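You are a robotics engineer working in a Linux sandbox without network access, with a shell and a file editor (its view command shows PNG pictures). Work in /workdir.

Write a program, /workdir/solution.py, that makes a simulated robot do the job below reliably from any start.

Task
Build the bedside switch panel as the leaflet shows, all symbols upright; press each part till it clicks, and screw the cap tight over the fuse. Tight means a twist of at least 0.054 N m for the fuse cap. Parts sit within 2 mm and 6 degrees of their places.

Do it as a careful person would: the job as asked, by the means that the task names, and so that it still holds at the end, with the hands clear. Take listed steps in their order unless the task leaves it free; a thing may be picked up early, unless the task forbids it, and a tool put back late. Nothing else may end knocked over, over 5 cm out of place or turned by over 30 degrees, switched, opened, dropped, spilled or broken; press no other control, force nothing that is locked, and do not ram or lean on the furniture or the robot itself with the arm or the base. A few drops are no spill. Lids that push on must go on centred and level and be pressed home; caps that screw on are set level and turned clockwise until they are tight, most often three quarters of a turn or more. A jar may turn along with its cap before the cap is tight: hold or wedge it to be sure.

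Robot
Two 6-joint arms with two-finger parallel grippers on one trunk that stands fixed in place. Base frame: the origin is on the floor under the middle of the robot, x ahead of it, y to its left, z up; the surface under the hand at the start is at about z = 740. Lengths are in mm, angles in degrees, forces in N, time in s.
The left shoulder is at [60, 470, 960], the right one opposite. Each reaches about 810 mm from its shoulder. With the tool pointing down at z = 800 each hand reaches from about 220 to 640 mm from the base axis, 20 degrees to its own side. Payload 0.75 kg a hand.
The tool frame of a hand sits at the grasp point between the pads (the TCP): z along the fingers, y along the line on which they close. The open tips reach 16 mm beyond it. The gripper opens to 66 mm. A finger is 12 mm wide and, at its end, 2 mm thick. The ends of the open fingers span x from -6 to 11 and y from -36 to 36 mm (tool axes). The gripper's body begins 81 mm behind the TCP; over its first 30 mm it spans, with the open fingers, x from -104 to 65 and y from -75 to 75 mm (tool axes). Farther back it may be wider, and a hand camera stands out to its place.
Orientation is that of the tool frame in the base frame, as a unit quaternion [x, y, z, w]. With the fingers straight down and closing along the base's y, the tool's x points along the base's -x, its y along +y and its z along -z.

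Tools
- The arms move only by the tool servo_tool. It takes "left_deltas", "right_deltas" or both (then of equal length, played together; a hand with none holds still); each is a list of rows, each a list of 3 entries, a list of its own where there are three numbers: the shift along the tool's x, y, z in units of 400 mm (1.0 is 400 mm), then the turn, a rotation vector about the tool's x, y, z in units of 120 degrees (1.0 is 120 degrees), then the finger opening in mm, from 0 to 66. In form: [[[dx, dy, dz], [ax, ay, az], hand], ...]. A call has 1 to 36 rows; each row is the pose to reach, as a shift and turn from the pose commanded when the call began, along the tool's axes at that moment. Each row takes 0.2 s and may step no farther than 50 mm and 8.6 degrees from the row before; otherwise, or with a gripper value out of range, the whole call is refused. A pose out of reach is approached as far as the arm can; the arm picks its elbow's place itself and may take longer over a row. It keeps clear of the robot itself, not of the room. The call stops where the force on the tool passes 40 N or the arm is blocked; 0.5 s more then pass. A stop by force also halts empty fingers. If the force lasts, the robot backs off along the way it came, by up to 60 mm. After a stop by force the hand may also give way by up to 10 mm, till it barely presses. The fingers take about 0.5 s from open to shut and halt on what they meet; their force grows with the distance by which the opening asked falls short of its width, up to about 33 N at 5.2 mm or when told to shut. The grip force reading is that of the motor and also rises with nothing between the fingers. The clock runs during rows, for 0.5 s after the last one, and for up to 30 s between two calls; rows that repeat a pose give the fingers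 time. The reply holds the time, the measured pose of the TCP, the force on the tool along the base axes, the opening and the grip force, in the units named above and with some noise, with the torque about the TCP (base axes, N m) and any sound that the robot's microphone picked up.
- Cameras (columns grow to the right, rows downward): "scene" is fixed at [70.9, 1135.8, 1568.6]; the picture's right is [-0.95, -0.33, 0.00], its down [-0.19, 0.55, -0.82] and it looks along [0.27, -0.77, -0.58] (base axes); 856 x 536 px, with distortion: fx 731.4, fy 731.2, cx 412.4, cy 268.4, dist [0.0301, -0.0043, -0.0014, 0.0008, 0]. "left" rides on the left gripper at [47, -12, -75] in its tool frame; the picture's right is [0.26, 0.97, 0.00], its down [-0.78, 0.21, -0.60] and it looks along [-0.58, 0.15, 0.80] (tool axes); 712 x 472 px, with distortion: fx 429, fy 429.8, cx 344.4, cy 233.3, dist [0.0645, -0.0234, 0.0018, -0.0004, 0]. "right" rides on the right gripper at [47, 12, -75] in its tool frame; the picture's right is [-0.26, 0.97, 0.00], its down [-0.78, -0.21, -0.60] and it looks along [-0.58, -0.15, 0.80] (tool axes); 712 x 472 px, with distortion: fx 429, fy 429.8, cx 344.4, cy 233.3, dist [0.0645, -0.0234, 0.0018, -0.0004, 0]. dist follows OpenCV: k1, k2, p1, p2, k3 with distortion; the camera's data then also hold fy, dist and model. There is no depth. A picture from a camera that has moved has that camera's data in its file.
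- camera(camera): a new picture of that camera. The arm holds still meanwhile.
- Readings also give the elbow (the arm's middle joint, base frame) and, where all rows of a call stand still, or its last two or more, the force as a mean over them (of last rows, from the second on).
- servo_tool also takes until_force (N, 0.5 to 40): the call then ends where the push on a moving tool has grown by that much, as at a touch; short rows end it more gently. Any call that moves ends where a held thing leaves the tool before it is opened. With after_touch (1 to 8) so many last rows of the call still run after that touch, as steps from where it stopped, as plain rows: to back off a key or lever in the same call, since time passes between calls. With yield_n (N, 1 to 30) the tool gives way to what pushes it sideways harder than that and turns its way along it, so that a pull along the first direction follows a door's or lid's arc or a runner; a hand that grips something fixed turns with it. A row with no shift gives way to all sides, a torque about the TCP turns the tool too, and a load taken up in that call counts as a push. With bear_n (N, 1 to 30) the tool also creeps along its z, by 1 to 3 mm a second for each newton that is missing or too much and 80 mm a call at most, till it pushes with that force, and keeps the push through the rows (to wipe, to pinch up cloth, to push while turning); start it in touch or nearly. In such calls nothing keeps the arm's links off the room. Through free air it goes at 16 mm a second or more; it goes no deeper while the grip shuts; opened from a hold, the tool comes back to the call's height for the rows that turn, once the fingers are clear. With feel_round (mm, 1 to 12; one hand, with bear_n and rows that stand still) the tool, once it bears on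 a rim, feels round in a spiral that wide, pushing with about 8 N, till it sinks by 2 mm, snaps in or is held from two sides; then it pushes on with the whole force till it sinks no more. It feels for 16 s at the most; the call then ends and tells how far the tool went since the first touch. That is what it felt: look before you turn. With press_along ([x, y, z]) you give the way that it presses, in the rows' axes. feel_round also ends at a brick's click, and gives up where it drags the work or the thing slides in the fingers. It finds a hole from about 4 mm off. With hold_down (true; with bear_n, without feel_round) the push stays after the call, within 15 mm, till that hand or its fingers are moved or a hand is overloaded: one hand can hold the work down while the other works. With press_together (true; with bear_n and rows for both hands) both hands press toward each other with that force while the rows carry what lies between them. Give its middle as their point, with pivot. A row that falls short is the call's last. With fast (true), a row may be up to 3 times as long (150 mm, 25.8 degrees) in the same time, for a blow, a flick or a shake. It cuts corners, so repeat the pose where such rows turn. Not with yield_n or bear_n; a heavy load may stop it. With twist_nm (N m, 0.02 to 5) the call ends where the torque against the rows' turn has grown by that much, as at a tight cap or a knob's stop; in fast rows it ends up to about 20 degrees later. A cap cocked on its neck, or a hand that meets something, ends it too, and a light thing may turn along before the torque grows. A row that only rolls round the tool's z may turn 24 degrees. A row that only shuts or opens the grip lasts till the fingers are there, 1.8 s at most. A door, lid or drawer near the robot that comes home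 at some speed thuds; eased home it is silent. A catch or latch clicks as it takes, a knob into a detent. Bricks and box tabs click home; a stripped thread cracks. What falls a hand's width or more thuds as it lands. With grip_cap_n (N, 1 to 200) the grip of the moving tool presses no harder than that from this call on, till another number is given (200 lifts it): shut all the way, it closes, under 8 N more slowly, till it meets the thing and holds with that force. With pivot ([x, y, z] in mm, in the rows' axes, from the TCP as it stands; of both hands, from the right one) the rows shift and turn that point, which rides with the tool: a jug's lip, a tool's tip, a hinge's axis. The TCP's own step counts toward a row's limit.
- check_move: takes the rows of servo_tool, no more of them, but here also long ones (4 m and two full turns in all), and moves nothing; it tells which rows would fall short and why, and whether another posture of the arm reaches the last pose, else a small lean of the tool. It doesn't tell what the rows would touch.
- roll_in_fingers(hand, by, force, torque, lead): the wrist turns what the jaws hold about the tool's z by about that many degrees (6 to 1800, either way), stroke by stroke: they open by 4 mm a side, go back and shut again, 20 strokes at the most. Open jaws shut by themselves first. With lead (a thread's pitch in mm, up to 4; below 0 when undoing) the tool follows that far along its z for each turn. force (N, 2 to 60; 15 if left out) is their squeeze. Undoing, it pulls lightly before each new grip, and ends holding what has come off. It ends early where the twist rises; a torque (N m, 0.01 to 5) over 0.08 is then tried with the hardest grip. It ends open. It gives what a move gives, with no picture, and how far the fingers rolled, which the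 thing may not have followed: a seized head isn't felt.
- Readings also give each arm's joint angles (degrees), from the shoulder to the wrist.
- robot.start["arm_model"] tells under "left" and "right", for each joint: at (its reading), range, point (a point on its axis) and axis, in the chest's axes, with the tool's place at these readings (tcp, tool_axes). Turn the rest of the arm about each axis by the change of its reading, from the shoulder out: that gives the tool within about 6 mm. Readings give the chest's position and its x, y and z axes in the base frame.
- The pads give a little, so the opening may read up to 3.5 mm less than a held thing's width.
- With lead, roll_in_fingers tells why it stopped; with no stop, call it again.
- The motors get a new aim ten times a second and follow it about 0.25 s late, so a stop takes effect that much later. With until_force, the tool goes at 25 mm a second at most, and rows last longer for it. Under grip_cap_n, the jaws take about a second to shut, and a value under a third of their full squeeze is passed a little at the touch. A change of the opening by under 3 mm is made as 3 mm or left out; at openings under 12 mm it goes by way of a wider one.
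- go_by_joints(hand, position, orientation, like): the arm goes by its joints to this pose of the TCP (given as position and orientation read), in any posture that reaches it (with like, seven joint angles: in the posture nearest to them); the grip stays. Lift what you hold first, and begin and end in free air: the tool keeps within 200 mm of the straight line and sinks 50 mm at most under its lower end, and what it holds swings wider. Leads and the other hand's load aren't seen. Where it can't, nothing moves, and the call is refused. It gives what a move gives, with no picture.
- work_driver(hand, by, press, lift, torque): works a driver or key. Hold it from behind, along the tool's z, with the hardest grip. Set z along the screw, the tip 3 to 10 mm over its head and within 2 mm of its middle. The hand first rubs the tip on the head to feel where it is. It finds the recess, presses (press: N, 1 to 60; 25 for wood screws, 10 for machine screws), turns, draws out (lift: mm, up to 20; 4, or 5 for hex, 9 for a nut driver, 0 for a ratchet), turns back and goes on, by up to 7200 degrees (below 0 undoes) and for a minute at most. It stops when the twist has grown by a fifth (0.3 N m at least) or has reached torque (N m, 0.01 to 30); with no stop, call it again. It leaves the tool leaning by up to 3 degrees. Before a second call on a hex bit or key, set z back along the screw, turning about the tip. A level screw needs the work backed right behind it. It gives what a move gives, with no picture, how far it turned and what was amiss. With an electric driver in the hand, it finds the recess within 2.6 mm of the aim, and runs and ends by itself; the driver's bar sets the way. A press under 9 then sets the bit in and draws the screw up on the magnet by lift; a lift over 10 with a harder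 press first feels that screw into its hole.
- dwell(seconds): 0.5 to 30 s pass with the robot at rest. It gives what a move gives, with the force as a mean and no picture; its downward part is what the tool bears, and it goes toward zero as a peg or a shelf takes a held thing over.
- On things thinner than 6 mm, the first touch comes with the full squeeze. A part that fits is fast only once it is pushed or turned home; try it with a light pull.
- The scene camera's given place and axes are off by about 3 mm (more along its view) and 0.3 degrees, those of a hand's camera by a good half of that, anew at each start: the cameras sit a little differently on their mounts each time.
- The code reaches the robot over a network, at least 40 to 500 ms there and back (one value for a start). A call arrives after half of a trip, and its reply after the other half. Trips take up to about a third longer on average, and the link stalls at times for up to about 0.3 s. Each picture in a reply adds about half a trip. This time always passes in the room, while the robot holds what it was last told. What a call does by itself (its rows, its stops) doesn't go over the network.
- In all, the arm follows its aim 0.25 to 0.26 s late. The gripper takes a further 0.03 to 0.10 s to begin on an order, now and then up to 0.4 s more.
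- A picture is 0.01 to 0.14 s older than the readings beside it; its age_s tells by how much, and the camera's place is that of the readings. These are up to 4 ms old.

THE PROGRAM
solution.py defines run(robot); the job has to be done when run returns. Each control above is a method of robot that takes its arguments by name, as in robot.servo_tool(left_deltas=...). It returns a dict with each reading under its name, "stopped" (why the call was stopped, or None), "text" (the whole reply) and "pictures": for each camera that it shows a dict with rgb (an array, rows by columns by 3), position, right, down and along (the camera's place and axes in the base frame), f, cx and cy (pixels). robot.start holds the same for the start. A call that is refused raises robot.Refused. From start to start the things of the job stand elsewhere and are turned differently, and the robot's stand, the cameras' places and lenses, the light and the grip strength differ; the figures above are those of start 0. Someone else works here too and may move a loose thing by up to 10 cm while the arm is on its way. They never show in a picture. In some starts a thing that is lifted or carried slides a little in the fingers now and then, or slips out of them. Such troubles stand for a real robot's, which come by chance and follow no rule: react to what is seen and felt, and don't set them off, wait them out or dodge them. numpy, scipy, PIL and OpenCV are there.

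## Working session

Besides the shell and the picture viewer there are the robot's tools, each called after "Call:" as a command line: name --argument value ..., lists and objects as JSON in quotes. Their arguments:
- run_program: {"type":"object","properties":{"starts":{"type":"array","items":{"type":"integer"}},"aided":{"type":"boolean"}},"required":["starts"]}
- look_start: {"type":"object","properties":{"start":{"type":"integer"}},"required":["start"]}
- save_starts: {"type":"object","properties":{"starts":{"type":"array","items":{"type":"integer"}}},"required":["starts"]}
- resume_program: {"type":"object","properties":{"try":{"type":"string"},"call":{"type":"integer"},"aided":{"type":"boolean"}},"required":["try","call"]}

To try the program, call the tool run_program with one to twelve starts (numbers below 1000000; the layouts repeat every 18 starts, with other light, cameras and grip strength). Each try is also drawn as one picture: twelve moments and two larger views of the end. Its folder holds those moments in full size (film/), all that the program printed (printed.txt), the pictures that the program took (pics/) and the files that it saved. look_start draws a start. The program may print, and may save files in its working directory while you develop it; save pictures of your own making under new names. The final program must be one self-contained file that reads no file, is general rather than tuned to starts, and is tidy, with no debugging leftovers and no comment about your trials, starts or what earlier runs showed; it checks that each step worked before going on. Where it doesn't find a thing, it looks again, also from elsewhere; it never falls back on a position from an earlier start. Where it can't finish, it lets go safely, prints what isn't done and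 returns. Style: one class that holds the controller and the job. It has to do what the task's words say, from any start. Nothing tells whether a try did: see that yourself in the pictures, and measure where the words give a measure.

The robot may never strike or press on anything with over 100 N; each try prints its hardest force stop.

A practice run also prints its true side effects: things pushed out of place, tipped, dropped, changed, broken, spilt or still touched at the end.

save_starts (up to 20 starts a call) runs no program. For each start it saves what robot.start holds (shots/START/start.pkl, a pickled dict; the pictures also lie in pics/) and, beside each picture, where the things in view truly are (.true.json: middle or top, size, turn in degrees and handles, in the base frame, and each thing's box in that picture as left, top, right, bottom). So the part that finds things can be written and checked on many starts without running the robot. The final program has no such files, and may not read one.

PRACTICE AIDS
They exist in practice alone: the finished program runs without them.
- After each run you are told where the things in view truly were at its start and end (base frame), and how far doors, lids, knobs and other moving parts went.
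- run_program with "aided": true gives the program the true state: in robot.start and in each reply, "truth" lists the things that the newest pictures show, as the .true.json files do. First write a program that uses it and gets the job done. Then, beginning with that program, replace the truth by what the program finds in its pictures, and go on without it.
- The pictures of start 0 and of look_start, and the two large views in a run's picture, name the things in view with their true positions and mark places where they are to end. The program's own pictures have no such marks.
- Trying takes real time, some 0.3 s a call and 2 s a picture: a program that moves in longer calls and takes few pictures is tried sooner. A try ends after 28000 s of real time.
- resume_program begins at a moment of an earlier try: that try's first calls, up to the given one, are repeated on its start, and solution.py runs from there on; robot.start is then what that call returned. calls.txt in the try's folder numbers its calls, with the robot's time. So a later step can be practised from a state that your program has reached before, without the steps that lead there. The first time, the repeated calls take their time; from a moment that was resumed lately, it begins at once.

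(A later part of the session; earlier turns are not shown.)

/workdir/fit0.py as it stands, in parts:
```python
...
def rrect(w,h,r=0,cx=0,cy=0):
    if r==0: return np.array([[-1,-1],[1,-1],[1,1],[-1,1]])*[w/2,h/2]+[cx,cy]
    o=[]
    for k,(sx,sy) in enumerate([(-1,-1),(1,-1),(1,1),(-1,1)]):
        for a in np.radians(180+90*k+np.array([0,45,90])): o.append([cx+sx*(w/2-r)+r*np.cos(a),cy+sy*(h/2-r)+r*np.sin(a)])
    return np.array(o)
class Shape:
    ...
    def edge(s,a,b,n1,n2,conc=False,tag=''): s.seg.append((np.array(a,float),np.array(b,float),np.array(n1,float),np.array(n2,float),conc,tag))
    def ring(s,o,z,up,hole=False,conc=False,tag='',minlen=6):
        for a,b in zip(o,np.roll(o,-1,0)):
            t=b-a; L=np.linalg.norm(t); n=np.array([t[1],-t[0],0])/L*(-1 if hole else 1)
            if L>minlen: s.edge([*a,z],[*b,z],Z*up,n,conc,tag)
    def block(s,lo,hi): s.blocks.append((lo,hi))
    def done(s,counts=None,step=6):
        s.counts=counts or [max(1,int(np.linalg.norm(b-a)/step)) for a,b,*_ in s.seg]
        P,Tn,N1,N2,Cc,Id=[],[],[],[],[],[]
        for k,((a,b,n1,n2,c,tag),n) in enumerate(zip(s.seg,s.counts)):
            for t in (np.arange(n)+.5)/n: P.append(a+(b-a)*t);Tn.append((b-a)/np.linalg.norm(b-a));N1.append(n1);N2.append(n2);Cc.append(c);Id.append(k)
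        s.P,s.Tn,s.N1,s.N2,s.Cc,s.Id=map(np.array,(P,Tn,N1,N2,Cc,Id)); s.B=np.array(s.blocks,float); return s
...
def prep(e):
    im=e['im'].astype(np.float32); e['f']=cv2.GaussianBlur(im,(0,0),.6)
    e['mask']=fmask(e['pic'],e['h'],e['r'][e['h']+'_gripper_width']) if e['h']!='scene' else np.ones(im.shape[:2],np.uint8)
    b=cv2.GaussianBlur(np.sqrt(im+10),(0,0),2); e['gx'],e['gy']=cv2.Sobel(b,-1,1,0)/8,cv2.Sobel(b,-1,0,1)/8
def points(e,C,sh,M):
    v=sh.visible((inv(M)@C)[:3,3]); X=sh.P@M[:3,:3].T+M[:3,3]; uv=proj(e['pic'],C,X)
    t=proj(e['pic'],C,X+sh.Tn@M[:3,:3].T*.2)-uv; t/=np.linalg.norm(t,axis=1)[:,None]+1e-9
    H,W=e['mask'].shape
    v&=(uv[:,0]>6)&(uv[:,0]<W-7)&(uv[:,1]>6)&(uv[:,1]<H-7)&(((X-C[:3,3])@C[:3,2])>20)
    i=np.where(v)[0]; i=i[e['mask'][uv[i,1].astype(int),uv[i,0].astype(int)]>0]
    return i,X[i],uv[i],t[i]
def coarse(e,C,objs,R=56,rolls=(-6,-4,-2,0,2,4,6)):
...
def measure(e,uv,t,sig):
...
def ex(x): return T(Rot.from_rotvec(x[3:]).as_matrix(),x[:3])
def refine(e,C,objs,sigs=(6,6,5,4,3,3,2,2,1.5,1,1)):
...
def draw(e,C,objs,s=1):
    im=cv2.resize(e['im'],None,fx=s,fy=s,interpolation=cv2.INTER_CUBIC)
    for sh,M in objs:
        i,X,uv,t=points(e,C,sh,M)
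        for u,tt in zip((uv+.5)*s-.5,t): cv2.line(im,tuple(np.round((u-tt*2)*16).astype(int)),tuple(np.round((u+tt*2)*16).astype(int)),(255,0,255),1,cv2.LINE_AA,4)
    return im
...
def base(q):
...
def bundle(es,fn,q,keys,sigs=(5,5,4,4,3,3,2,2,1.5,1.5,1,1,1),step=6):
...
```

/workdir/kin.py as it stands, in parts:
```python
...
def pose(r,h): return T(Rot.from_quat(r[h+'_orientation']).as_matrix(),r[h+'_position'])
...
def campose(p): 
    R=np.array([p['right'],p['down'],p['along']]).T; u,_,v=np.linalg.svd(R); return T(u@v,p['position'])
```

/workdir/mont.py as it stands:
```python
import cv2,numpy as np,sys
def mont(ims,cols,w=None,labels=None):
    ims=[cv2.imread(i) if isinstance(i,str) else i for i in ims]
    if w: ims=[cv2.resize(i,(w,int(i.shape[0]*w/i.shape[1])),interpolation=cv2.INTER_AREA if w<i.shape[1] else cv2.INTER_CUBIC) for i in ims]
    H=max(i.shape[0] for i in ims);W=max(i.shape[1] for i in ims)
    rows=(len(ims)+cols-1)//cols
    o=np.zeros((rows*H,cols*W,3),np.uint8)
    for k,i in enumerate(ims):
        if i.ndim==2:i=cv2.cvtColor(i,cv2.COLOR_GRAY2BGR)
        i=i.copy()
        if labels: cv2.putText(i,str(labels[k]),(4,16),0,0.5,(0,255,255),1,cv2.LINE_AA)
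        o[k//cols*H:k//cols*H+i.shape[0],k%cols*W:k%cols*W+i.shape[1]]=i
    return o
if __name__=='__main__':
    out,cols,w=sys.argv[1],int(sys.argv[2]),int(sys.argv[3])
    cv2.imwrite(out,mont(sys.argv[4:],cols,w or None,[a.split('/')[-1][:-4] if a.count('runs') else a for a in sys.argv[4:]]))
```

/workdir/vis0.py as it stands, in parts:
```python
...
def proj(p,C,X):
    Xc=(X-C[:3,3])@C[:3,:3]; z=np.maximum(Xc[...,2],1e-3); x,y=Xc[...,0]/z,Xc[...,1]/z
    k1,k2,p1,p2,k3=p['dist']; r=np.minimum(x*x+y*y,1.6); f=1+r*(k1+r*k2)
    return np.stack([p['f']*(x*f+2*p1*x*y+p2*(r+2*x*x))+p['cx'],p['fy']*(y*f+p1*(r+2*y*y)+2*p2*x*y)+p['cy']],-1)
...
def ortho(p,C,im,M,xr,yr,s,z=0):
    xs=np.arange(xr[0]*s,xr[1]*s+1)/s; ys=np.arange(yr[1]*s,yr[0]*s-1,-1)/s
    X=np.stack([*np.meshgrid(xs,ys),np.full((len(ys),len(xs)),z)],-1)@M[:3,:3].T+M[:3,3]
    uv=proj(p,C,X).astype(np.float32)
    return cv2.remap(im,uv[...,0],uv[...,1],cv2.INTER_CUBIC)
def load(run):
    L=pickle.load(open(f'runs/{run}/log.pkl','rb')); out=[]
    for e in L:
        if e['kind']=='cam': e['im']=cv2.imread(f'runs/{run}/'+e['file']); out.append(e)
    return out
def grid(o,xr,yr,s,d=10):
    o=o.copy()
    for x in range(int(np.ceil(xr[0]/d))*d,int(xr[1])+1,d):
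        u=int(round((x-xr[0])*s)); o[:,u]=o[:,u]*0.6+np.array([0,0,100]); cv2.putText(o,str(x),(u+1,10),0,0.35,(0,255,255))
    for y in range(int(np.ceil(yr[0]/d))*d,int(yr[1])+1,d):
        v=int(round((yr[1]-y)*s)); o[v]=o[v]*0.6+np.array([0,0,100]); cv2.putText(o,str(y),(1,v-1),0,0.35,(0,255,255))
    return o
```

View /workdir/v/a.png

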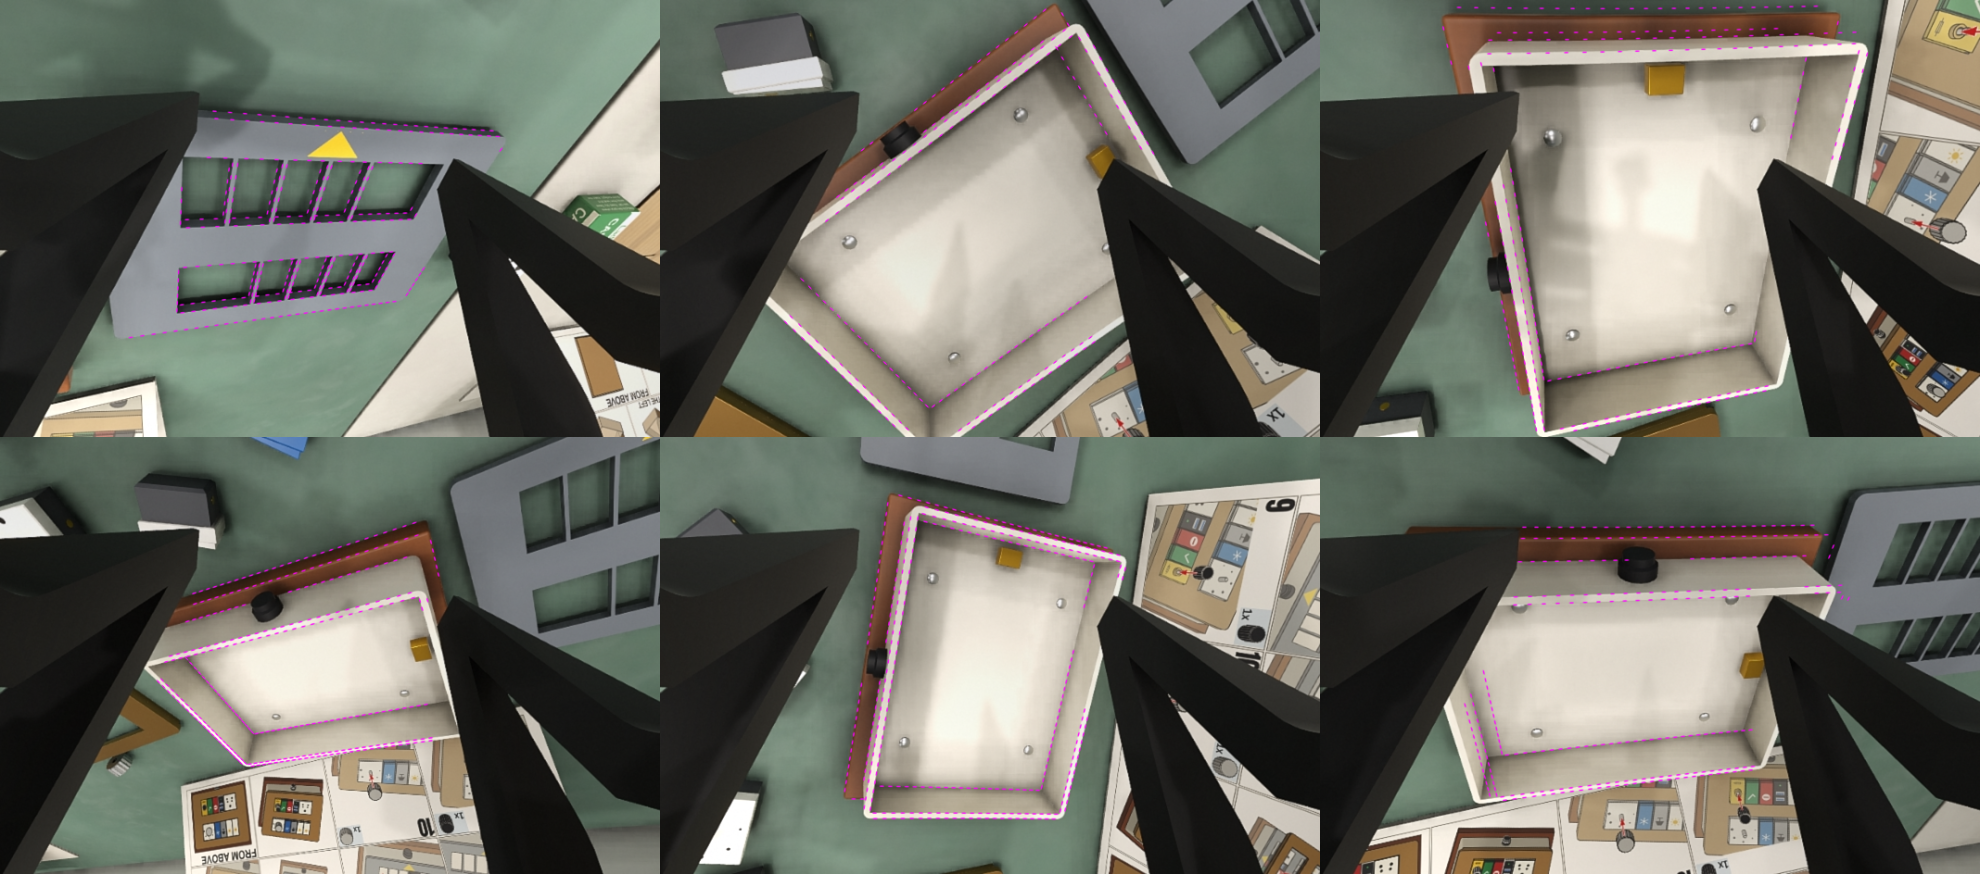

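```bash
cd /workdir; cat > an1.py <<'E'
from fit0 import *
L=load('004_start10')[:42]
L2=load('005_start10')
MT={}
for h in SG:
    C=np.median([inv(pose(e['r'],h))@campose(e['pic']) for e in L2 if e['h']==h],0); u,_,v=np.linalg.svd(C[:3,:3]); MT[h]=T(u@v,C[:3,3])
pickle.dump(MT,open('mount.pkl','wb'))
MF=T(rz(-88),[496,383,740]);MB=T(rz(-92),[526,156,740]);MC=T(rz(-82),[515,-134,740])
Cs=pickle.load(open('C004.pkl','rb'))
np.set_printoptions(suppress=True,linewidth=200)
for k,(e,C) in enumerate(zip(L,Cs)):
    if 14<=k<28:
        if k not in (19,21,22,24,25,20,17): continue
        C=T(p=MB[:3,:3]@[0,-3,0])@C
    h=e['h']; qt=ik(h,C@inv(MT[h])); qr=ik(h,campose(e['pic'])@inv(MT[h])); qc=ik(h,[x for x in pickle.load(open('runs/004_start10/log.pkl','rb')) if x['kind']=='move' and x['r']['time_s']==e['r']['time_s']][0]['cmd'])
    print(k,np.round(qr),np.round(qt-qr,2),np.round(qr-qc,1))
E
python3 an1.py
```

```text
0 [ 11.  13. 130. -48.  16. -43.] [-0.86  0.4  -1.28  3.34  3.03 -2.7 ] [ 0.3 -0.5  0.   1.5 -0.2 -1.2]
1 [21. 25. 99. -0. 57. 67.] [-0.7   1.14 -2.62  1.09  4.02 -0.28] [-0.1 -0.6  0.3  0.5  0.4 -0.6]
2 [ 15.  49.  49.   2.  86. 144.] [-0.85  3.5  -7.05  1.21  6.19 -0.4 ] [ 0.2 -0.2  0.3  0.3 -0.  -0.1]
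3 [ 33.  19. 115. -24.  53.  48.] [-0.8   0.94 -1.94  1.17  3.57 -0.74] [-0.2  0.9 -0.6  0.9  0.2 -0.5]
4 [ 22.  11. 124. -11.  39.  21.] [-0.62  0.76 -1.71  1.16  3.46 -0.34] [ 0.2  0.6 -0.3  0.5  0.2 -0.1]
5 [ 18.   4. 128.  23.  26.  58.] [-0.73  0.93 -2.03  0.18  3.46  0.69] [ 0.2  0.7 -0.3  0.5  0.5 -0.6]
6 [ 20.  16. 120.  -0.  20. 100.] [-0.79  0.78 -2.22  0.99  4.   -0.25] [-0.2 -0.5  0.6  2.1  0.2 -1.8]
7 [ 18.  32.  78.   2.  64. 130.] [-0.85  1.89 -3.86  1.13  4.59 -0.41] [ 0.1 -0.4  0.8  0.3 -0.3 -0.3]
8 [ 11.   2. 119.  23.  52.  34.] [-0.55  1.09 -2.09  0.83  3.27  0.32] [ 0.   0.9 -0.5  0.7  0.5 -0.2]
9 [ 18.  10. 117. -38.  44. -74.] [-0.91  0.74 -1.78  1.8   3.34 -1.5 ] [-0.1 -0.7  0.5  1.1  0.2 -0.1]
10 [ -18.   10.  119.   28.   39. -145.] [-0.53  0.82 -1.58  1.2   3.2   0.12] [ 0.3  0.1 -0.1  1.1  0.4 -0.8]
11 [  -6.   18.   98.    3.   58. -123.] [-0.72  1.07 -2.13  1.49  3.54 -0.44] [-0.2  0.2  0.1  1.2 -0.  -0.7]
12 [-17.  13. 115.  20.  58. -92.] [-0.41  0.61 -1.46  1.44  3.17  0.04] [ 0.2  1.2 -0.5  0.9  0.6 -0.7]
13 [ 15.  10. 117.   0.  54.   0.] [-0.53  0.82 -1.76  1.1   3.33 -0.1 ] [-0.6  0.9 -0.6  1.   0.5 -1.4]
17 [ 17.  38.  63.  14.  93. -54.] [-0.86  1.44 -3.29  1.07  4.48 -0.63] [ 0.1 -0.1  0.2 -0.   0.1 -0.3]
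19 [ 36.   5. 115.   3.  48.  -5.] [-0.95  0.27 -1.19  1.    3.64 -0.94] [-0.1  1.2 -0.9  0.4  0.4 -0.6]
20 [ 45.  30.  72. -27.  86. -44.] [-0.91  0.36 -0.98  0.93  2.69 -1.37] [-0.2  0.1 -0.3  0.4  0.2  0.1]
21 [ 25.  40.  55.  -3.  92. -76.] [-0.94  1.41 -3.1   1.06  4.11 -1.25] [-0.1 -0.2  0.4  0.2 -0.5  0.1]
22 [  23.   41.   66.    4.   70. -105.] [-0.3   2.02 -4.3   0.42  5.22 -0.49] [ 0.1  0.1 -0.3  0.5  0.5  0.1]
24 [30. 46. 48. 17. 99. 22.] [-0.65  1.69 -3.81  0.98  4.47 -0.35] [ 0.3  0.4 -1.   0.2  0.8  0.3]
25 [ 43.  46.  44.  -0. 106.  29.] [-0.45  2.92 -6.01  1.03  5.71 -0.86] [-0.1  1.8 -0.7  0.5  0.7 -0.4]
28 [  33.   27.   87.  -16.   47. -107.] [ 0.13 -2.41  3.11  1.07 -3.85 -1.53] [-0.1 -0.7  0.5  0.9  0.6 -0.2]
29 [ 21.  23.  96.  20.  64. -46.] [-0.61 -2.48  3.25  2.04 -4.61 -3.14] [ 0.3  1.2 -0.6  0.2  0.2 -0.2]
30 [ 32.  23.  90.   3.  67. -30.] [-0.23 -2.3   2.88  1.79 -4.27 -2.41] [ 0.3 -0.9  1.   0.6 -0.2  0.1]
31 [38. 35. 79. 10. 63. 33.] [-0.23 -2.59  3.85  1.74 -5.13 -2.59] [-0.1 -1.   1.   0.1  0.2 -0.1]
32 [ 35.  35.  83.  -0.  59. -29.] [-0.22 -2.31  3.3   1.73 -4.66 -2.34] [ 0.3  0.  -0.9  0.4  0.7  0.2]
33 [ 50.  27.  95. -14.  52.  39.] [ 0.34 -1.97  2.65  1.14 -4.09 -1.34] [ 0.2  1.1 -0.7  0.3  0.4 -0.2]
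34 [ 53.  17. 118. -27.  26.  62.] [ 0.76 -1.98  2.42 -0.35 -3.44  0.36] [-0.1  0.6 -0.6  0.7  0.8 -0.6]
35 [ 29.  32.  92.  16.  51. -40.] [-0.38 -2.39  3.47  1.97 -4.9  -2.89] [ 0.1 -0.6  0.4  0.6  0.2 -0.4]
36 [  34.   55.   42.   -9.   82. -115.] [-0.13 -3.9   6.67  1.7  -6.1  -1.89] [-0.1  0.5 -1.2  0.6  0.8  0.1]
37 [  24.   43.   56.    0.   81. -102.] [-0.42 -2.94  4.47  1.9  -4.96 -2.69] [ 0.1  1.3 -0.1  0.3  0.1 -0.2]
38 [  26.   44.   58.    1.   76. -106.] [-0.36 -3.    4.69  1.85 -5.23 -2.62] [-0.1 -0.6  0.1  0.4  0.2 -0.1]
39 [  45.   51.   50.  -30.   76. -118.] [ 0.14 -2.63  4.36  1.7  -4.38 -1.36] [ 0.1 -0.5  0.1  0.6  0.4 -0.2]
40 [  28.   36.   80.    3.   45. -136.] [-0.13 -2.68  3.84  1.29 -4.69 -2.06] [ 0.1  1.3 -0.7  0.3  1.   0.1]
41 [  17.   40.   84.   33.   47. -139.] [ 0.48 -2.21  2.56 -0.02 -4.15 -1.09] [ 0.4 -0.4 -0.   0.4  0.2 -0. ]
```

```bash
cd /workdir; cat > an2.py <<'E'
from fit0 import *
from scipy.optimize import least_squares
np.set_printoptions(suppress=True,linewidth=200)
L=load('004_start10')[:42]; MT=pickle.load(open('mount.pkl','rb'))
LOG=pickle.load(open('runs/004_start10/log.pkl','rb'))
MF=T(rz(-88),[496,383,740]);MB=T(rz(-92),[526,156,740]);MC=T(rz(-82),[515,-134,740])
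Cs=pickle.load(open('C004.pkl','rb')); q=pickle.load(open('q.pkl','rb'))
q.update(bw=198,bh=148,wall=4,pt=15.6,ph=172,py=0,fl=19)
def grav(h,qq):
    s=SG[h]; R=rz(s*qq[0]); S=np.array([60,-s*470,960.]); ax=[None]*6; R=R@ry(qq[1]); a2=R[:,1]; E=S+R@[60,0,300]; R=R@ry(qq[2]-90); W=E+R@[300,0,0]; a4=s*R[:,0]; R=R@rx(s*qq[3]); a5=R[:,1]; R=R@ry(qq[4]); a6=s*R[:,0]; R=R@rx(s*qq[5])@RT
    G=W+R@[-15,0,85]; m=[(1.2,(S+E)/2),(1.2,(E+W)/2),(0.9,G)]
    tq=lambda a,o,ms:sum(np.cross((p-o)/1000,[0,0,-9.81*w])@a for w,p in ms)
    return np.array([0,tq(a2,S,m),tq(a2,E,m[1:]),tq(a4,W,m[2:]),tq(a5,W,m[2:]),tq(a6,W,m[2:])])
def fk2(h,qq,ln):
    s=SG[h]
    R=rz(s*qq[0])@ry(qq[1]); p=np.array([60,-s*470,960.])+R@[60,0,300+ln[0]]
    R=R@ry(qq[2]-90); p=p+R@[300+ln[1],0,0]
    R=R@rx(s*qq[3])@ry(qq[4])@rx(s*qq[5])@RT
    return T(R,p+R[:,2]*199.8)
def fitk(h,ks,use,show=False):
    names=dict(off=6,mp=3,mr=3,comp=6,ln=2,bp=3,br=3,lag=6,obj=6)
    pri=dict(off=3,mp=2,mr=.2,comp=2,ln=3,bp=4,br=.5,lag=.5,obj=.5)
    def unpack(x):
        d={};i=0
        for n,c in names.items():
            if n in use: d[n]=x[i:i+c];i+=c
            else: d[n]=np.zeros(c)
        return d
    data=[]
    for k in ks:
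        e=L[k]; qr=ik(h,campose(e['pic'])@inv(MT[h])); qc=ik(h,[x for x in LOG if x['kind']=='move' and x['r']['time_s']==e['r']['time_s']][0]['cmd'])
        data.append((k,qr,grav(h,qr),qc-qr))
    def cam(d,qr,g,lag): 
        S=T(p=[60,-SG[h]*470,960])
        return S@ex(np.r_[d['bp'],np.radians(d['br'])])@inv(S)@fk2(h,qr+d['off']+d['comp']*g+d['lag']*lag,d['ln'])@MT[h]@ex(np.r_[d['mp'],np.radians(d['mr'])])
    def res(x):
        d=unpack(x); r=[]
        for k,qr,g,lag in data:
            M=MF if k<14 else MB if k<28 else MC; o=d['obj'][3:] if 14<=k<28 else d['obj'][:3]
            D=inv(M@T(rz(o[2]),[o[0],o[1],0]))@cam(d,qr,g,lag)@inv(Cs[k])@M
            r+=[*D[:3,3],*rv(D[:3,:3])*3]
        return np.r_[r,np.concatenate([d[n]/pri[n]*.3 for n in names if n in use])]
    s=least_squares(res,np.zeros(sum(names[n] for n in use)),loss='soft_l1'); r=s.fun[:6*len(ks)].reshape(-1,6)/[1,1,1,3,3,3]; d=unpack(s.x)
    print(h,use,'rms',np.round(np.sqrt((r**2).mean(0)),2)); print('   ',{n:np.round(d[n],2).tolist() for n in use})
    if show: print(np.round(r,2))
    return lambda e:(lambda qr:cam(d,qr,grav(h,qr),np.zeros(6)))(ik(h,campose(e['pic'])@inv(MT[h])))
f=fitk('left',range(14),['off','mp','mr','comp','obj'])
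B=base(q).done()
for k in range(14,28):
    e=L[k];prep(e);e['M']=MB; e['C'],sc,n=refine(e,coarse(e,f(e),[(B,MB)],16,(0,)),[(B,MB)],(3,3,2,2,1.5,1,1))
q=bundle(L[14:28],base,q,['bw','bh','wall','pt','ph','pw','fl'],(2,2,1.5,1.5,1,1))
for k in range(14,28): Cs[k]=L[k]['C']
for h,ks in (('left',range(28)),('right',range(28,41))):
    for use in (['off','mp','mr','obj'],['off','mp','mr','comp','obj'],['off','mp','mr','comp','lag','obj'],['off','mp','mr','comp','ln','bp','br','lag','obj']): fitk(h,ks,use)
E
python3 an2.py
```

```text
left ['off', 'mp', 'mr', 'comp', 'obj'] rms [0.22 0.18 0.24 0.03 0.04 0.05]
    {'off': [-0.58, 0.03, 0.32, 1.26, 2.57, -0.5], 'mp': [-0.98, 0.19, -2.64], 'mr': [-0.11, 0.04, 0.04], 'comp': [-0.0, -0.0, -0.11, -0.69, -0.28, -0.45], 'obj': [-0.43, -8.06, -0.23, 0.0, 0.0, 0.0]}
{'bw': 201.2, 'bh': 150.19, 'wall': 3.98, 'pt': 15.55, 'ph': 174.31, 'pw': 218.94, 'fl': 18.39} [0.79 0.65 0.78 0.94 0.78 0.95 0.94 0.9  0.93 0.91 0.62 0.97 0.74 0.78]
{'rim': (0.05, 0.14, 0.96), 'plb': (0.08, 0.19, 0.9), 'rimi': (-0.03, 0.17, 0.94), 'pl': (-0.06, 0.37, 0.82), 'floor': (-0.0, 0.12, 0.9), 'foot': (-0.05, 0.12, 0.98)}
left ['off', 'mp', 'mr', 'obj'] rms [1.95 1.13 1.   0.61 0.26 0.25]
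    {'off': [-0.62, -0.5, 0.47, 1.21, 2.45, -0.46], 'mp': [-1.17, -0.57, -2.71], 'mr': [-0.09, 0.07, 0.07], 'obj': [-1.28, -10.19, -0.19, -0.43, -5.38, 0.42]}
left ['off', 'mp', 'mr', 'comp', 'obj'] rms [2.03 1.07 0.8  0.57 0.26 0.24]
    {'off': [-0.77, 0.67, 0.06, 1.19, 2.61, -0.48], 'mp': [-1.0, 0.22, -3.59], 'mr': [-0.09, 0.05, 0.05], 'comp': [0.0, -0.06, -0.1, -0.37, -0.29, 0.12], 'obj': [-1.74, -7.12, -0.06, 0.02, -1.87, 0.57]}
left ['off', 'mp', 'mr', 'comp', 'lag', 'obj'] rms [1.84 1.08 0.8  0.54 0.26 0.23]
    {'off': [-0.76, 0.75, -0.11, 1.09, 2.57, -0.47], 'mp': [-1.01, 0.05, -3.97], 'mr': [-0.09, 0.05, 0.05], 'comp': [-0.0, -0.07, -0.04, -0.39, -0.22, 0.16], 'lag': [-0.31, -0.07, -0.14, -0.21, 0.02, -0.23], 'obj': [-1.37, -7.37, -0.15, -0.13, -1.82, 0.52]}
left ['off', 'mp', 'mr', 'comp', 'ln', 'bp', 'br', 'lag', 'obj'] rms [1.72 1.08 0.87 0.52 0.23 0.24]
    {'off': [0.33, 1.15, 0.1, 1.2, 2.3, -0.45], 'mp': [-1.01, -1.28, -1.99], 'mr': [-0.06, 0.02, 0.03], 'comp': [-0.0, -0.06, 0.03, 0.38, 0.08, 0.2], 'ln': [0.21, 1.95], 'bp': [8.11, 7.79, 3.55], 'br': [-0.18, -0.74, -0.01], 'lag': [-0.23, -0.07, -0.18, -0.11, 0.05, -0.18], 'obj': [-0.51, -0.89, -1.18, 0.58, 0.79, -0.53]}
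right ['off', 'mp', 'mr', 'obj'] rms [0.19 0.37 0.25 0.06 0.04 0.04]
    {'off': [-0.65, -0.24, 0.42, 1.81, -3.71, -3.4], 'mp': [-1.23, 2.76, -2.93], 'mr': [-0.13, 0.02, 0.01], 'obj': [-0.94, 10.48, 0.59, 0.0, 0.0, 0.0]}
right ['off', 'mp', 'mr', 'comp', 'obj'] rms [0.15 0.38 0.24 0.08 0.05 0.04]
    {'off': [-0.61, -0.6, 0.8, 1.84, -3.75, -3.42], 'mp': [-1.11, 2.69, -2.88], 'mr': [-0.12, -0.01, -0.01], 'comp': [0.0, 0.02, -0.02, 0.14, -0.54, 0.11], 'obj': [-0.93, 9.25, 0.65, 0.0, 0.0, 0.0]}
right ['off', 'mp', 'mr', 'comp', 'lag', 'obj'] rms [0.16 0.34 0.2  0.09 0.06 0.04]
    {'off': [-0.59, -0.77, 1.03, 1.85, -3.78, -3.4], 'mp': [-1.06, 2.48, -2.58], 'mr': [-0.1, -0.01, -0.01], 'comp': [-0.0, 0.02, -0.05, 0.27, -0.74, 0.56], 'lag': [0.06, 0.02, -0.01, -0.0, -0.1, -0.11], 'obj': [-0.92, 8.9, 0.65, 0.0, 0.0, 0.0]}
right ['off', 'mp', 'mr', 'comp', 'ln', 'bp', 'br', 'lag', 'obj'] rms [0.15 0.19 0.11 0.05 0.04 0.03]
    {'off': [-0.6, 0.09, 0.43, 1.87, -3.69, -3.25], 'mp': [-1.29, 2.1, -2.1], 'mr': [-0.17, 0.06, 0.04], 'comp': [-0.0, -0.02, -0.08, 0.03, -0.23, 0.21], 'ln': [-0.03, -0.64], 'bp': [-10.91, -2.85, 1.88], 'br': [-0.2, 0.03, -0.02], 'lag': [0.04, 0.01, -0.0, -0.02, -0.0, -0.1], 'obj': [-0.02, 0.14, 0.46, 0.0, 0.0, 0.0]}
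```

```bash
cd /workdir
python3 - <<'E'
import re
s=open('an2.py').read()
s=s[:s.index("f=fitk('left',range(14)")]
s+='''
q.update(ft=10.6,ct=9.6)
for k in range(14): Cs[k]=T(p=[0,0,-.4])@Cs[k]
CF={'left':fitk('left',range(14),['off','mp','mr','comp','bp']),'right':fitk('right',range(28,41),['off','mp','mr','comp','bp'])}
'''
open('an3.py','w').write(s)
E
cat >> fit0.py <<'E'
def bundle2(groups,fn,q,keys,sigs=(5,5,4,4,3,3,2,2,1.5,1.5,1,1,1),step=2.5,slack=(.25,.05)):
    "groups: list of [M,[entries]]; object poses free, cameras nearly fixed"
    q=dict(q); nk=len(keys)
    for g in groups:
        if len(g)==2: g.append([np.zeros(6) for e in g[1]])
    for sig in sigs:
        sh=fn(q).done(step=step); dP=[(fn({**q,k:q[k]+.01}).done(sh.counts).P-sh.P)/.01 for k in keys]
        rows=[]; N=nk+6*len(groups)
        for gi,(M,es,xs) in enumerate(groups):
          for e,x0 in zip(es,xs):
            C=e['C']@ex(x0); i,X,uv,t=points(e,C,sh,M)
            if len(i)<5: continue
            n,off,w=measure(e,uv,t,sig)
            J=np.array([((proj(e['pic'],C@ex(np.eye(6)[k]*1e-4),X)-uv)*n).sum(1)/1e-4 for k in range(6)]).T
            K=np.zeros((len(i),N))
            for k,d in enumerate(dP): K[:,k]=((proj(e['pic'],C,X+d[i]@M[:3,:3].T*.01)-uv)*n).sum(1)/.01
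            for k in range(6):
                M2=M@ex(np.eye(6)[k]*1e-4); K[:,nk+6*gi+k]=((proj(e['pic'],C,sh.P[i]@M2[:3,:3].T+M2[:3,3])-uv)*n).sum(1)/1e-4
            rows.append([J,K,off,w,np.zeros(6),i,x0])
        y=np.zeros(N); Pc=np.diag([1/slack[0]**2]*3+[1/np.radians(slack[1])**2]*3)*.5*sig**2
        for it in range(4):
            A=np.diag([1.]*nk+[.1,.1,.1,50,50,50]*len(groups))*sig;b=np.zeros(N);S=[]
            for J,K,off,w,x,i,x0 in rows:
                ww=w/(1+((off-J@x-K@y)/(.7*sig))**2); Hi=np.linalg.inv(J.T@(J*ww[:,None])+Pc); JK=J.T@(K*ww[:,None]); Jr=J.T@(ww*off)-Pc@x0
                A+=K.T@(K*ww[:,None])-JK.T@Hi@JK; b+=K.T@(ww*off)-JK.T@Hi@Jr; S.append((Hi,JK,Jr))
            y=np.linalg.solve(A,b)
            for r,(Hi,JK,Jr) in zip(rows,S): r[4]=Hi@(Jr-JK@y)
        for k,v in zip(keys,y): q[k]+=v
        for r in rows: r[6]+=r[4]
        for gi,g in enumerate(groups): g[0]=g[0]@ex(y[nk+6*gi:nk+6*gi+6])
    print({k:round(float(q[k]),2) for k in keys},np.round([(r[3]*(abs(r[2])<1)).mean() for r in rows],2))
    tags=np.array([s[5] for s in sh.seg])[sh.Id]; off=np.hstack([r[2] for r in rows]); tg=np.hstack([tags[r[5]] for r in rows]); w=np.hstack([r[3] for r in rows])
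    print({str(t):(round(float(np.median(abs(off[tg==t]))),2),round(float(w[tg==t].mean()),2)) for t in set(tg)})
    for g in groups: print(np.round(g[0][:3,3],1),np.round(Rot.from_matrix(g[0][:3,:3]).as_euler('ZYX',degrees=True),1))
    return q
E
cat > t.py <<'E'
from an3 import *
from mont import mont
for e in L: prep(e); e['C']=CF[e['h']](e)
g=[[MB,L[14:28]]]
q=bundle2(g,base,q,['bw','bh','wall','pt','ph','pw','fl','bt'],step=6)
M=g[0][0]
L2=load('005_start10')
for e in L2: e['C']=CF[e['h']](e)
pickle.dump([e['C'] for e in L2],open('C005.pkl','wb'))
ims=[]
for k,c,yaw,z in [(4,(380,134),153,762),(0,(380,134),153,762),(46,(339,-216),-159,762),(51,(278,-53),166,762),(18,(359,42),173,770.6),(21,(507,531),-2,770.6),(44,(370,-22),-76,773),(36,(352,-134),-86,750)]:
    e=L2[k]; ims.append(grid(ortho(e['pic'],e['C'],e['im'],T(rz(yaw),[*c,z]),(-30,30),(-30,30),8),(-30,30),(-30,30),8))
cv2.imwrite('v/a.png',mont(ims,4))
E
python3 t.py
```

```text
left ['off', 'mp', 'mr', 'comp', 'bp'] rms [0.15 0.12 0.2  0.03 0.06 0.05]
    {'off': [-0.83, -0.14, 0.44, 1.27, 2.5, -0.52], 'mp': [-0.98, -0.08, -2.4], 'mr': [-0.12, 0.04, 0.04], 'comp': [-0.0, 0.01, -0.09, -0.52, -0.21, -0.45], 'bp': [8.57, -2.1, 0.11]}
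right ['off', 'mp', 'mr', 'comp', 'bp'] rms [0.13 0.23 0.21 0.06 0.05 0.04]
    {'off': [-1.24, 0.23, 0.31, 1.81, -3.72, -3.4], 'mp': [-1.5, 2.14, -1.77], 'mr': [-0.13, 0.03, 0.02], 'comp': [0.0, -0.01, -0.06, 0.04, -0.14, -0.03], 'bp': [-15.2, 1.51, 2.58]}
{'bw': 197.87, 'bh': 147.87, 'wall': 3.97, 'pt': 15.19, 'ph': 171.46, 'pw': 215.11, 'fl': 17.88, 'bt': 50.84} [0.95 0.91 0.94 0.95 0.96 0.95 0.92 0.92 0.93 0.92 0.93 0.97 0.96 0.94]
{'rim': (0.09, 0.99), 'rimi': (0.12, 0.97), 'pl': (0.32, 0.92), 'plb': (0.28, 0.9), 'foot': (0.08, 0.99), 'floor': (0.09, 0.92)}
[529.  155.9 742.2] [-91.4  -0.2  -0. ]
```

View /workdir/v/a.png

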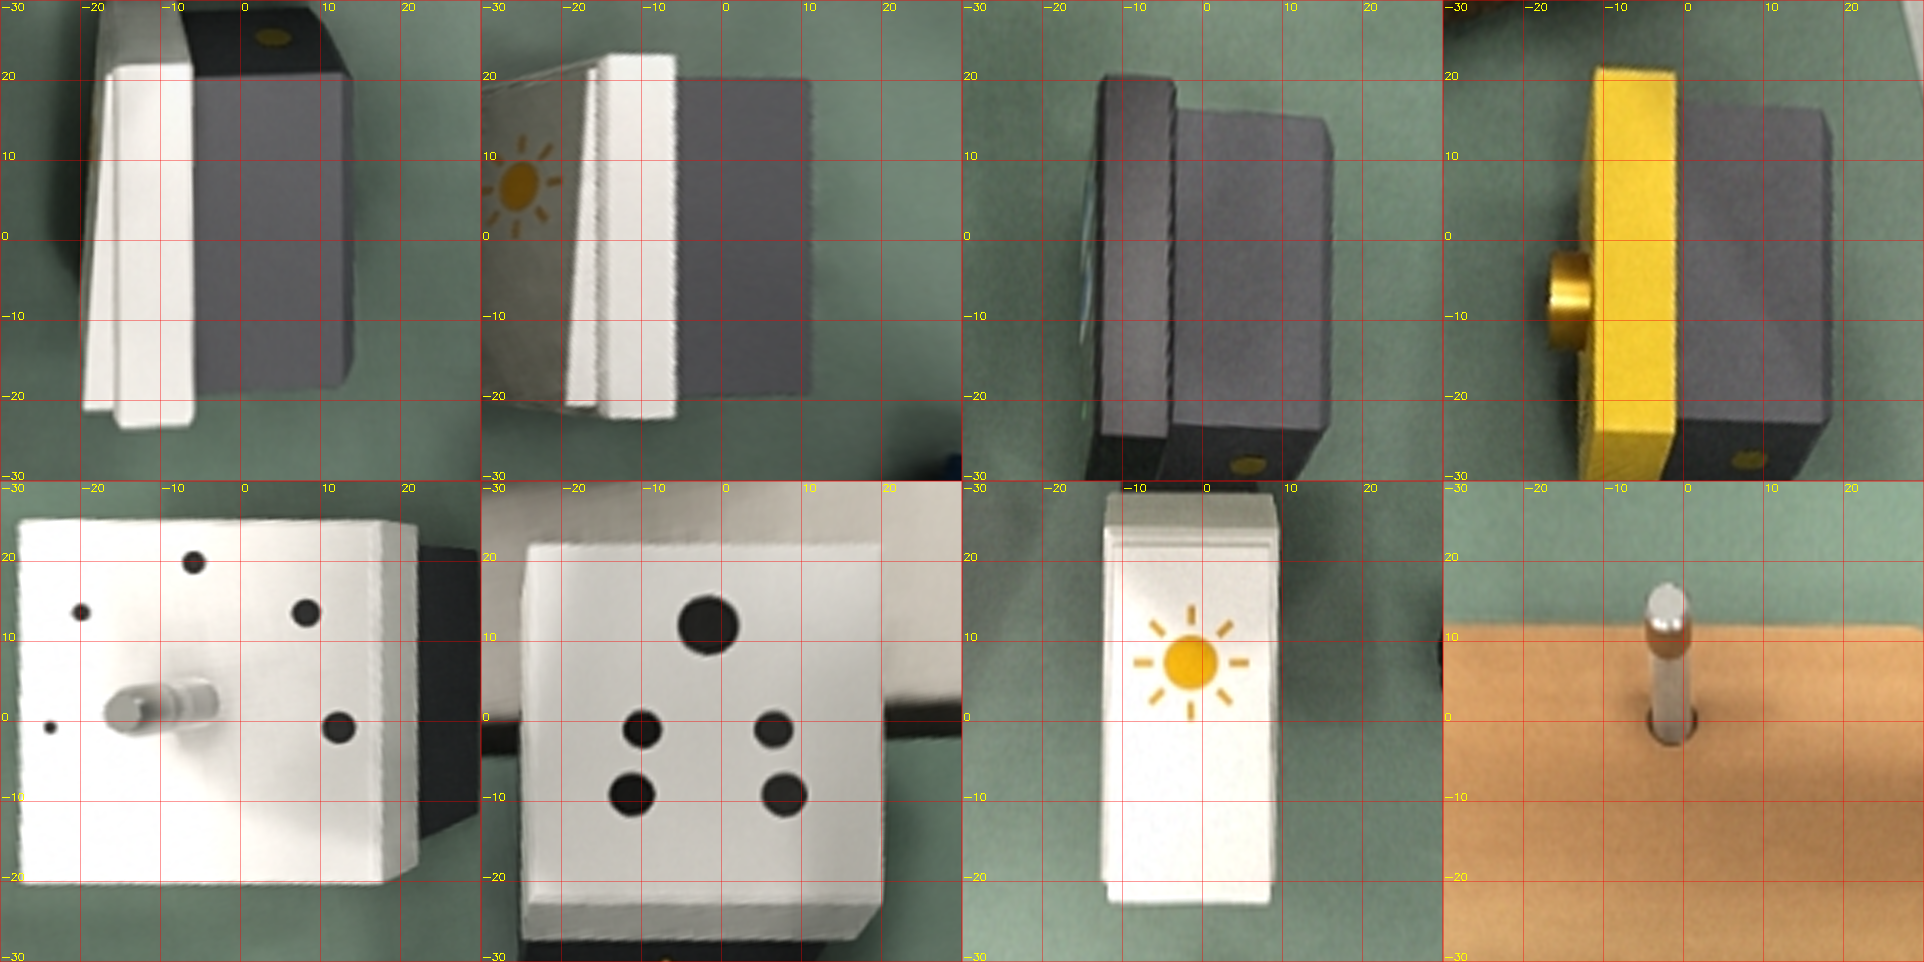

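```bash
cd /workdir; cat >> fit0.py <<'E'
def hull_edges(s,V,tag,skipz=None):
    V=np.array(V,float); H=ConvexHull(V)
    for i,f in enumerate(H.simplices):
        for k,j in enumerate(H.neighbors[i]):
            if j>i and H.equations[i,:3]@H.equations[j,:3]<.97:
                a,b=sorted(np.delete(f,k))
                if np.linalg.norm(V[a]-V[b])>2.9: yield (a,b,H.equations[i,:3],H.equations[j,:3])
def solid(s,V,tag,conc_bottom=False,conc_top=False):
    V=np.array(V,float); E=sorted(hull_edges(s,V,tag),key=lambda e:e[:2])
    for a,b,n1,n2 in E:
        c=False
        if conc_bottom and min(n1[2],n2[2])<-.999: n1,n2=(Z,n2) if n1[2]<-.999 else (n1,Z); c=True
        if conc_top and max(n1[2],n2[2])>.999: n1,n2=(-Z,n2) if n1[2]>.999 else (n1,-Z); c=True
        s.edge(V[a],V[b],n1,n2,c,tag+('c' if c else ''))
def lay(w,l,z): return [[*p,z] for p in rrect(w,l)]
def circ(s,cx,cy,r,z,tag,n=10,up=1,flat=False,conc=False):
    o=np.array([[cx+r*np.cos(a),cy+r*np.sin(a)] for a in np.arange(n)*2*np.pi/n])
    o=(o-[cx,cy])/np.cos(np.pi/n)+[cx,cy]
    if flat:
        for a,b in zip(o,np.roll(o,-1,0)): s.edge([*a,z],[*b,z],Z,Z,False,tag)
    else: s.ring(o,z,up,conc=conc,tag=tag,minlen=0)
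def module(q):
    s=Shape(); bw,bl,hw,hl=q['bw'],q['bl'],q['hw'],q['hl']
    solid(s,lay(bw-2*q['c'],bl-2*q['c'],0)+lay(bw,bl,q['ch'])+lay(bw,bl,q['bh']),'body',conc_top=True)
    solid(s,lay(hw,hl,q['bh'])+lay(hw,hl,q['ht']),'head')
    s.block([-bw/2,-bl/2,q['ch']],[bw/2,bl/2,q['bh']+1]); s.block([-hw/2,-hl/2,q['bh']],[hw/2,hl/2,q['ht']])
    if q['kind']=='switch':
        solid(s,lay(q['rw'],q['rl'],q['ht'])+[[*p,q['ht']+(q['r0'] if p[1]<0 else q['r1'])] for p in rrect(q['rw'],q['rl'])],'rock',True)
        s.block([-q['rw']/2,-q['rl']/2,q['ht']-1],[q['rw']/2,0,q['ht']+(q['r0']+q['r1'])/2]); s.block([-q['rw']/2,0,q['ht']-1],[q['rw']/2,q['rl']/2,q['ht']+q['r1']])
    if q['kind']=='holder':
        circ(s,0,q['ny'],q['nr'],q['ht']+q['nh'],'neck',12); circ(s,0,q['ny'],q['ni'],q['ht']+q['nh'],'bore',12,flat=True); r=q['nr']*.8; s.block([-r,q['ny']-r,q['ht']-1],[r,q['ny']+r,q['ht']+q['nh']])
    if q['kind']=='reg':
        for a,r in zip((190,140,90,40,-10),(.9,1.2,1.5,1.8,2.1)): circ(s,q['dr']*np.cos(np.radians(a)),q['dr']*np.sin(np.radians(a)),r,q['ht'],'dot',6,flat=True)
        circ(s,0,0,q['sr'],q['ht']+q['sh'],'tip',8,flat=True)
    return s
E
cat > t.py <<'E'
from fit0 import *
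from mont import mont
np.set_printoptions(suppress=True,linewidth=200)
L2=load('005_start10')
for e,C in zip(L2,pickle.load(open('C005.pkl','rb'))): e['C']=C; prep(e)
q=dict(bw=19.5,bl=40,hw=22,hl=45,c=2,ch=3,bh=21,ht=30.6,kind='switch',rw=20,rl=42,r0=4,r1=1,ny=5,nr=6,ni=3,nh=5,dr=18.3,sr=2,sh=11)
def lying(c,yaw,flip=False,H=35): 
    return T(rz(yaw),[*c,751])@T(ry(-86+0))@T(rz(180 if flip else 0),[0,0,-H/2])
def init(M,es,q):
    sh=module(q).done(step=2.5); best=None
    for flip in (0,180):
      for dx in (-3,0,3):
        for dy in (-3,0,3):
            M2=T(p=[dx,dy,0])@M@T(rz(flip)); S=0
            for e in es:
                i,X,uv,t=points(e,e['C'],sh,M2); n,off,w=measure(e,uv,t,2); S+=(w*np.exp(-off**2/8)).mean()
            if best is None or S>best[0]: best=(S,M2)
    return best[1]
ims=[]
def go(gs,q,keys):
    gs=[[init(M,[L2[i] for i in ii],q),[L2[i] for i in ii]] for M,ii in gs]
    bundle2(gs,module,q,[],(5,4,3,3,2,2),slack=(.6,.12))
    q=bundle2(gs,module,q,keys,(2,2,1.5,1.5,1,1,1),slack=(.6,.12))
    for M,es,xs in gs[:2]:
        for e,x in list(zip(es,xs))[:4]: ims.append(draw(e,e['C']@ex(x),[(module(q).done(step=2.5),M)],2)[466-200:466+200,688-200:688+200])
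    return q
q=go([(lying((380,134),153),range(5)),(lying((351,211),138),range(10,15)),(lying((332,425),168),range(5,10)),(lying((290,509),48),range(25,30))],q,['bw','bl','hw','hl','c','ch','bh','ht','rw','rl','r0','r1'])
go([(lying((278,-53),166,H=36),range(50,55))],{**q,'kind':'holder'},['bw','bl','hw','hl','c','ch','bh','ht','ny','nr','ni','nh'])
go([(lying((339,-216),-159,H=31),range(45,50))],{**q,'kind':'plain'},['bw','bl','hw','hl','c','ch','bh','ht'])
go([(T(rz(173),[359,42,740]),range(15,20))],{**q,'kind':'reg','bw':42,'hw':44.5},['bw','bl','hw','hl','bh','dr','sr','sh'])
cv2.imwrite('v/a.png',mont(ims,5))
E
python3 t.py
```

```text
{} [0.75 0.72 0.56 0.69 0.76 0.8  0.59 0.7  0.7  0.63 0.79 0.74 0.58 0.72 0.72 0.7  0.66 0.69 0.55 0.65]
{'rockc': (0.61, 0.84), 'rock': (0.3, 0.9), 'body': (0.36, 0.85), 'head': (0.65, 0.88), 'bodyc': (0.61, 0.91)}
[367.3 139.8 751. ] [147.4 -86.1   5.9]
[339.8 220.5 750.5] [134.4 -86.5   3.8]
[313.7 427.2 749.7] [166.7 -86.6   1.8]
[300.3 520.3 749.3] [ 47.4 -86.4   1. ]
{'bw': 19.27, 'bl': 39.96, 'hw': 21.62, 'hl': 44.8, 'c': 1.89, 'ch': 1.86, 'bh': 21.15, 'ht': 30.93, 'rw': 19.66, 'rl': 41.78, 'r0': 3.87, 'r1': 0.69} [0.71 0.85 0.62 0.7  0.83 0.75 0.87 0.8  0.8  0.8  0.79 0.85 0.74 0.8  0.83 0.81 0.79 0.78 0.66 0.77]
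{'rockc': (0.11, 0.83), 'rock': (0.14, 0.89), 'body': (0.11, 0.84), 'head': (0.44, 0.87), 'bodyc': (0.69, 0.89)}
[367.4 139.9 750.8] [149.  -85.9   4.3]
[339.8 220.4 750. ] [134.1 -86.2   4.3]
[313.7 427.2 749.1] [167.1 -86.1   1.3]
[300.2 520.4 748.9] [ 47.5 -86.3   1.3]
{} [0.74 0.83 0.83 0.85 0.89]
{'neck': (0.88, 0.73), 'bore': (1.23, 0.71), 'body': (0.21, 0.84), 'head': (0.28, 0.96), 'bodyc': (0.8, 0.93)}
[260.2 -46.1 750.3] [165.4 -85.8   0.4]
{'bw': 19.04, 'bl': 39.77, 'hw': 21.9, 'hl': 44.73, 'c': 1.96, 'ch': 1.9, 'bh': 20.82, 'ht': 30.85, 'ny': 6.78, 'nr': 4.41, 'ni': 3.79, 'nh': 4.49} [0.77 0.85 0.78 0.86 0.9 ]
{'neck': (0.67, 0.72), 'bore': (0.43, 0.65), 'body': (0.12, 0.83), 'head': (0.08, 0.96), 'bodyc': (0.44, 0.91)}
[260.2 -46.1 750.8] [166.2 -86.1  -0.4]
{} [0.93 0.81 0.88 0.87 0.85]
{'head': (0.5, 0.94), 'body': (0.21, 0.9), 'bodyc': (0.33, 0.99)}
[ 322.2 -219.7  749.5] [20.5 86.3  0.2]
{'bw': 19.11, 'bl': 39.83, 'hw': 21.84, 'hl': 44.7, 'c': 1.81, 'ch': 1.74, 'bh': 21.2, 'ht': 30.41} [0.93 0.85 0.89 0.88 0.87]
{'head': (0.24, 0.93), 'body': (0.2, 0.9), 'bodyc': (0.45, 0.99)}
[ 322.5 -219.6  750.4] [20.6 86.4  0.4]
{} [0.81 0.87 0.78 0.77 0.72]
{'head': (0.33, 0.99), 'body': (0.16, 0.78), 'dot': (0.91, 0.99), 'tip': (0.78, 0.94)}
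[362.1  38.4 741. ] [173.   -0.1   0.7]
{'bw': 41.84, 'bl': 40.01, 'hw': 44.79, 'hl': 45.17, 'bh': 22.17, 'dr': 17.86, 'sr': 2.04, 'sh': 11.77} [0.85 0.88 0.8  0.84 0.8 ]
{'head': (0.1, 0.99), 'body': (0.26, 0.76), 'dot': (0.94, 0.98), 'tip': (0.21, 0.92)}
[362.2  38.4 740.4] [173.   -0.    0.5]
```

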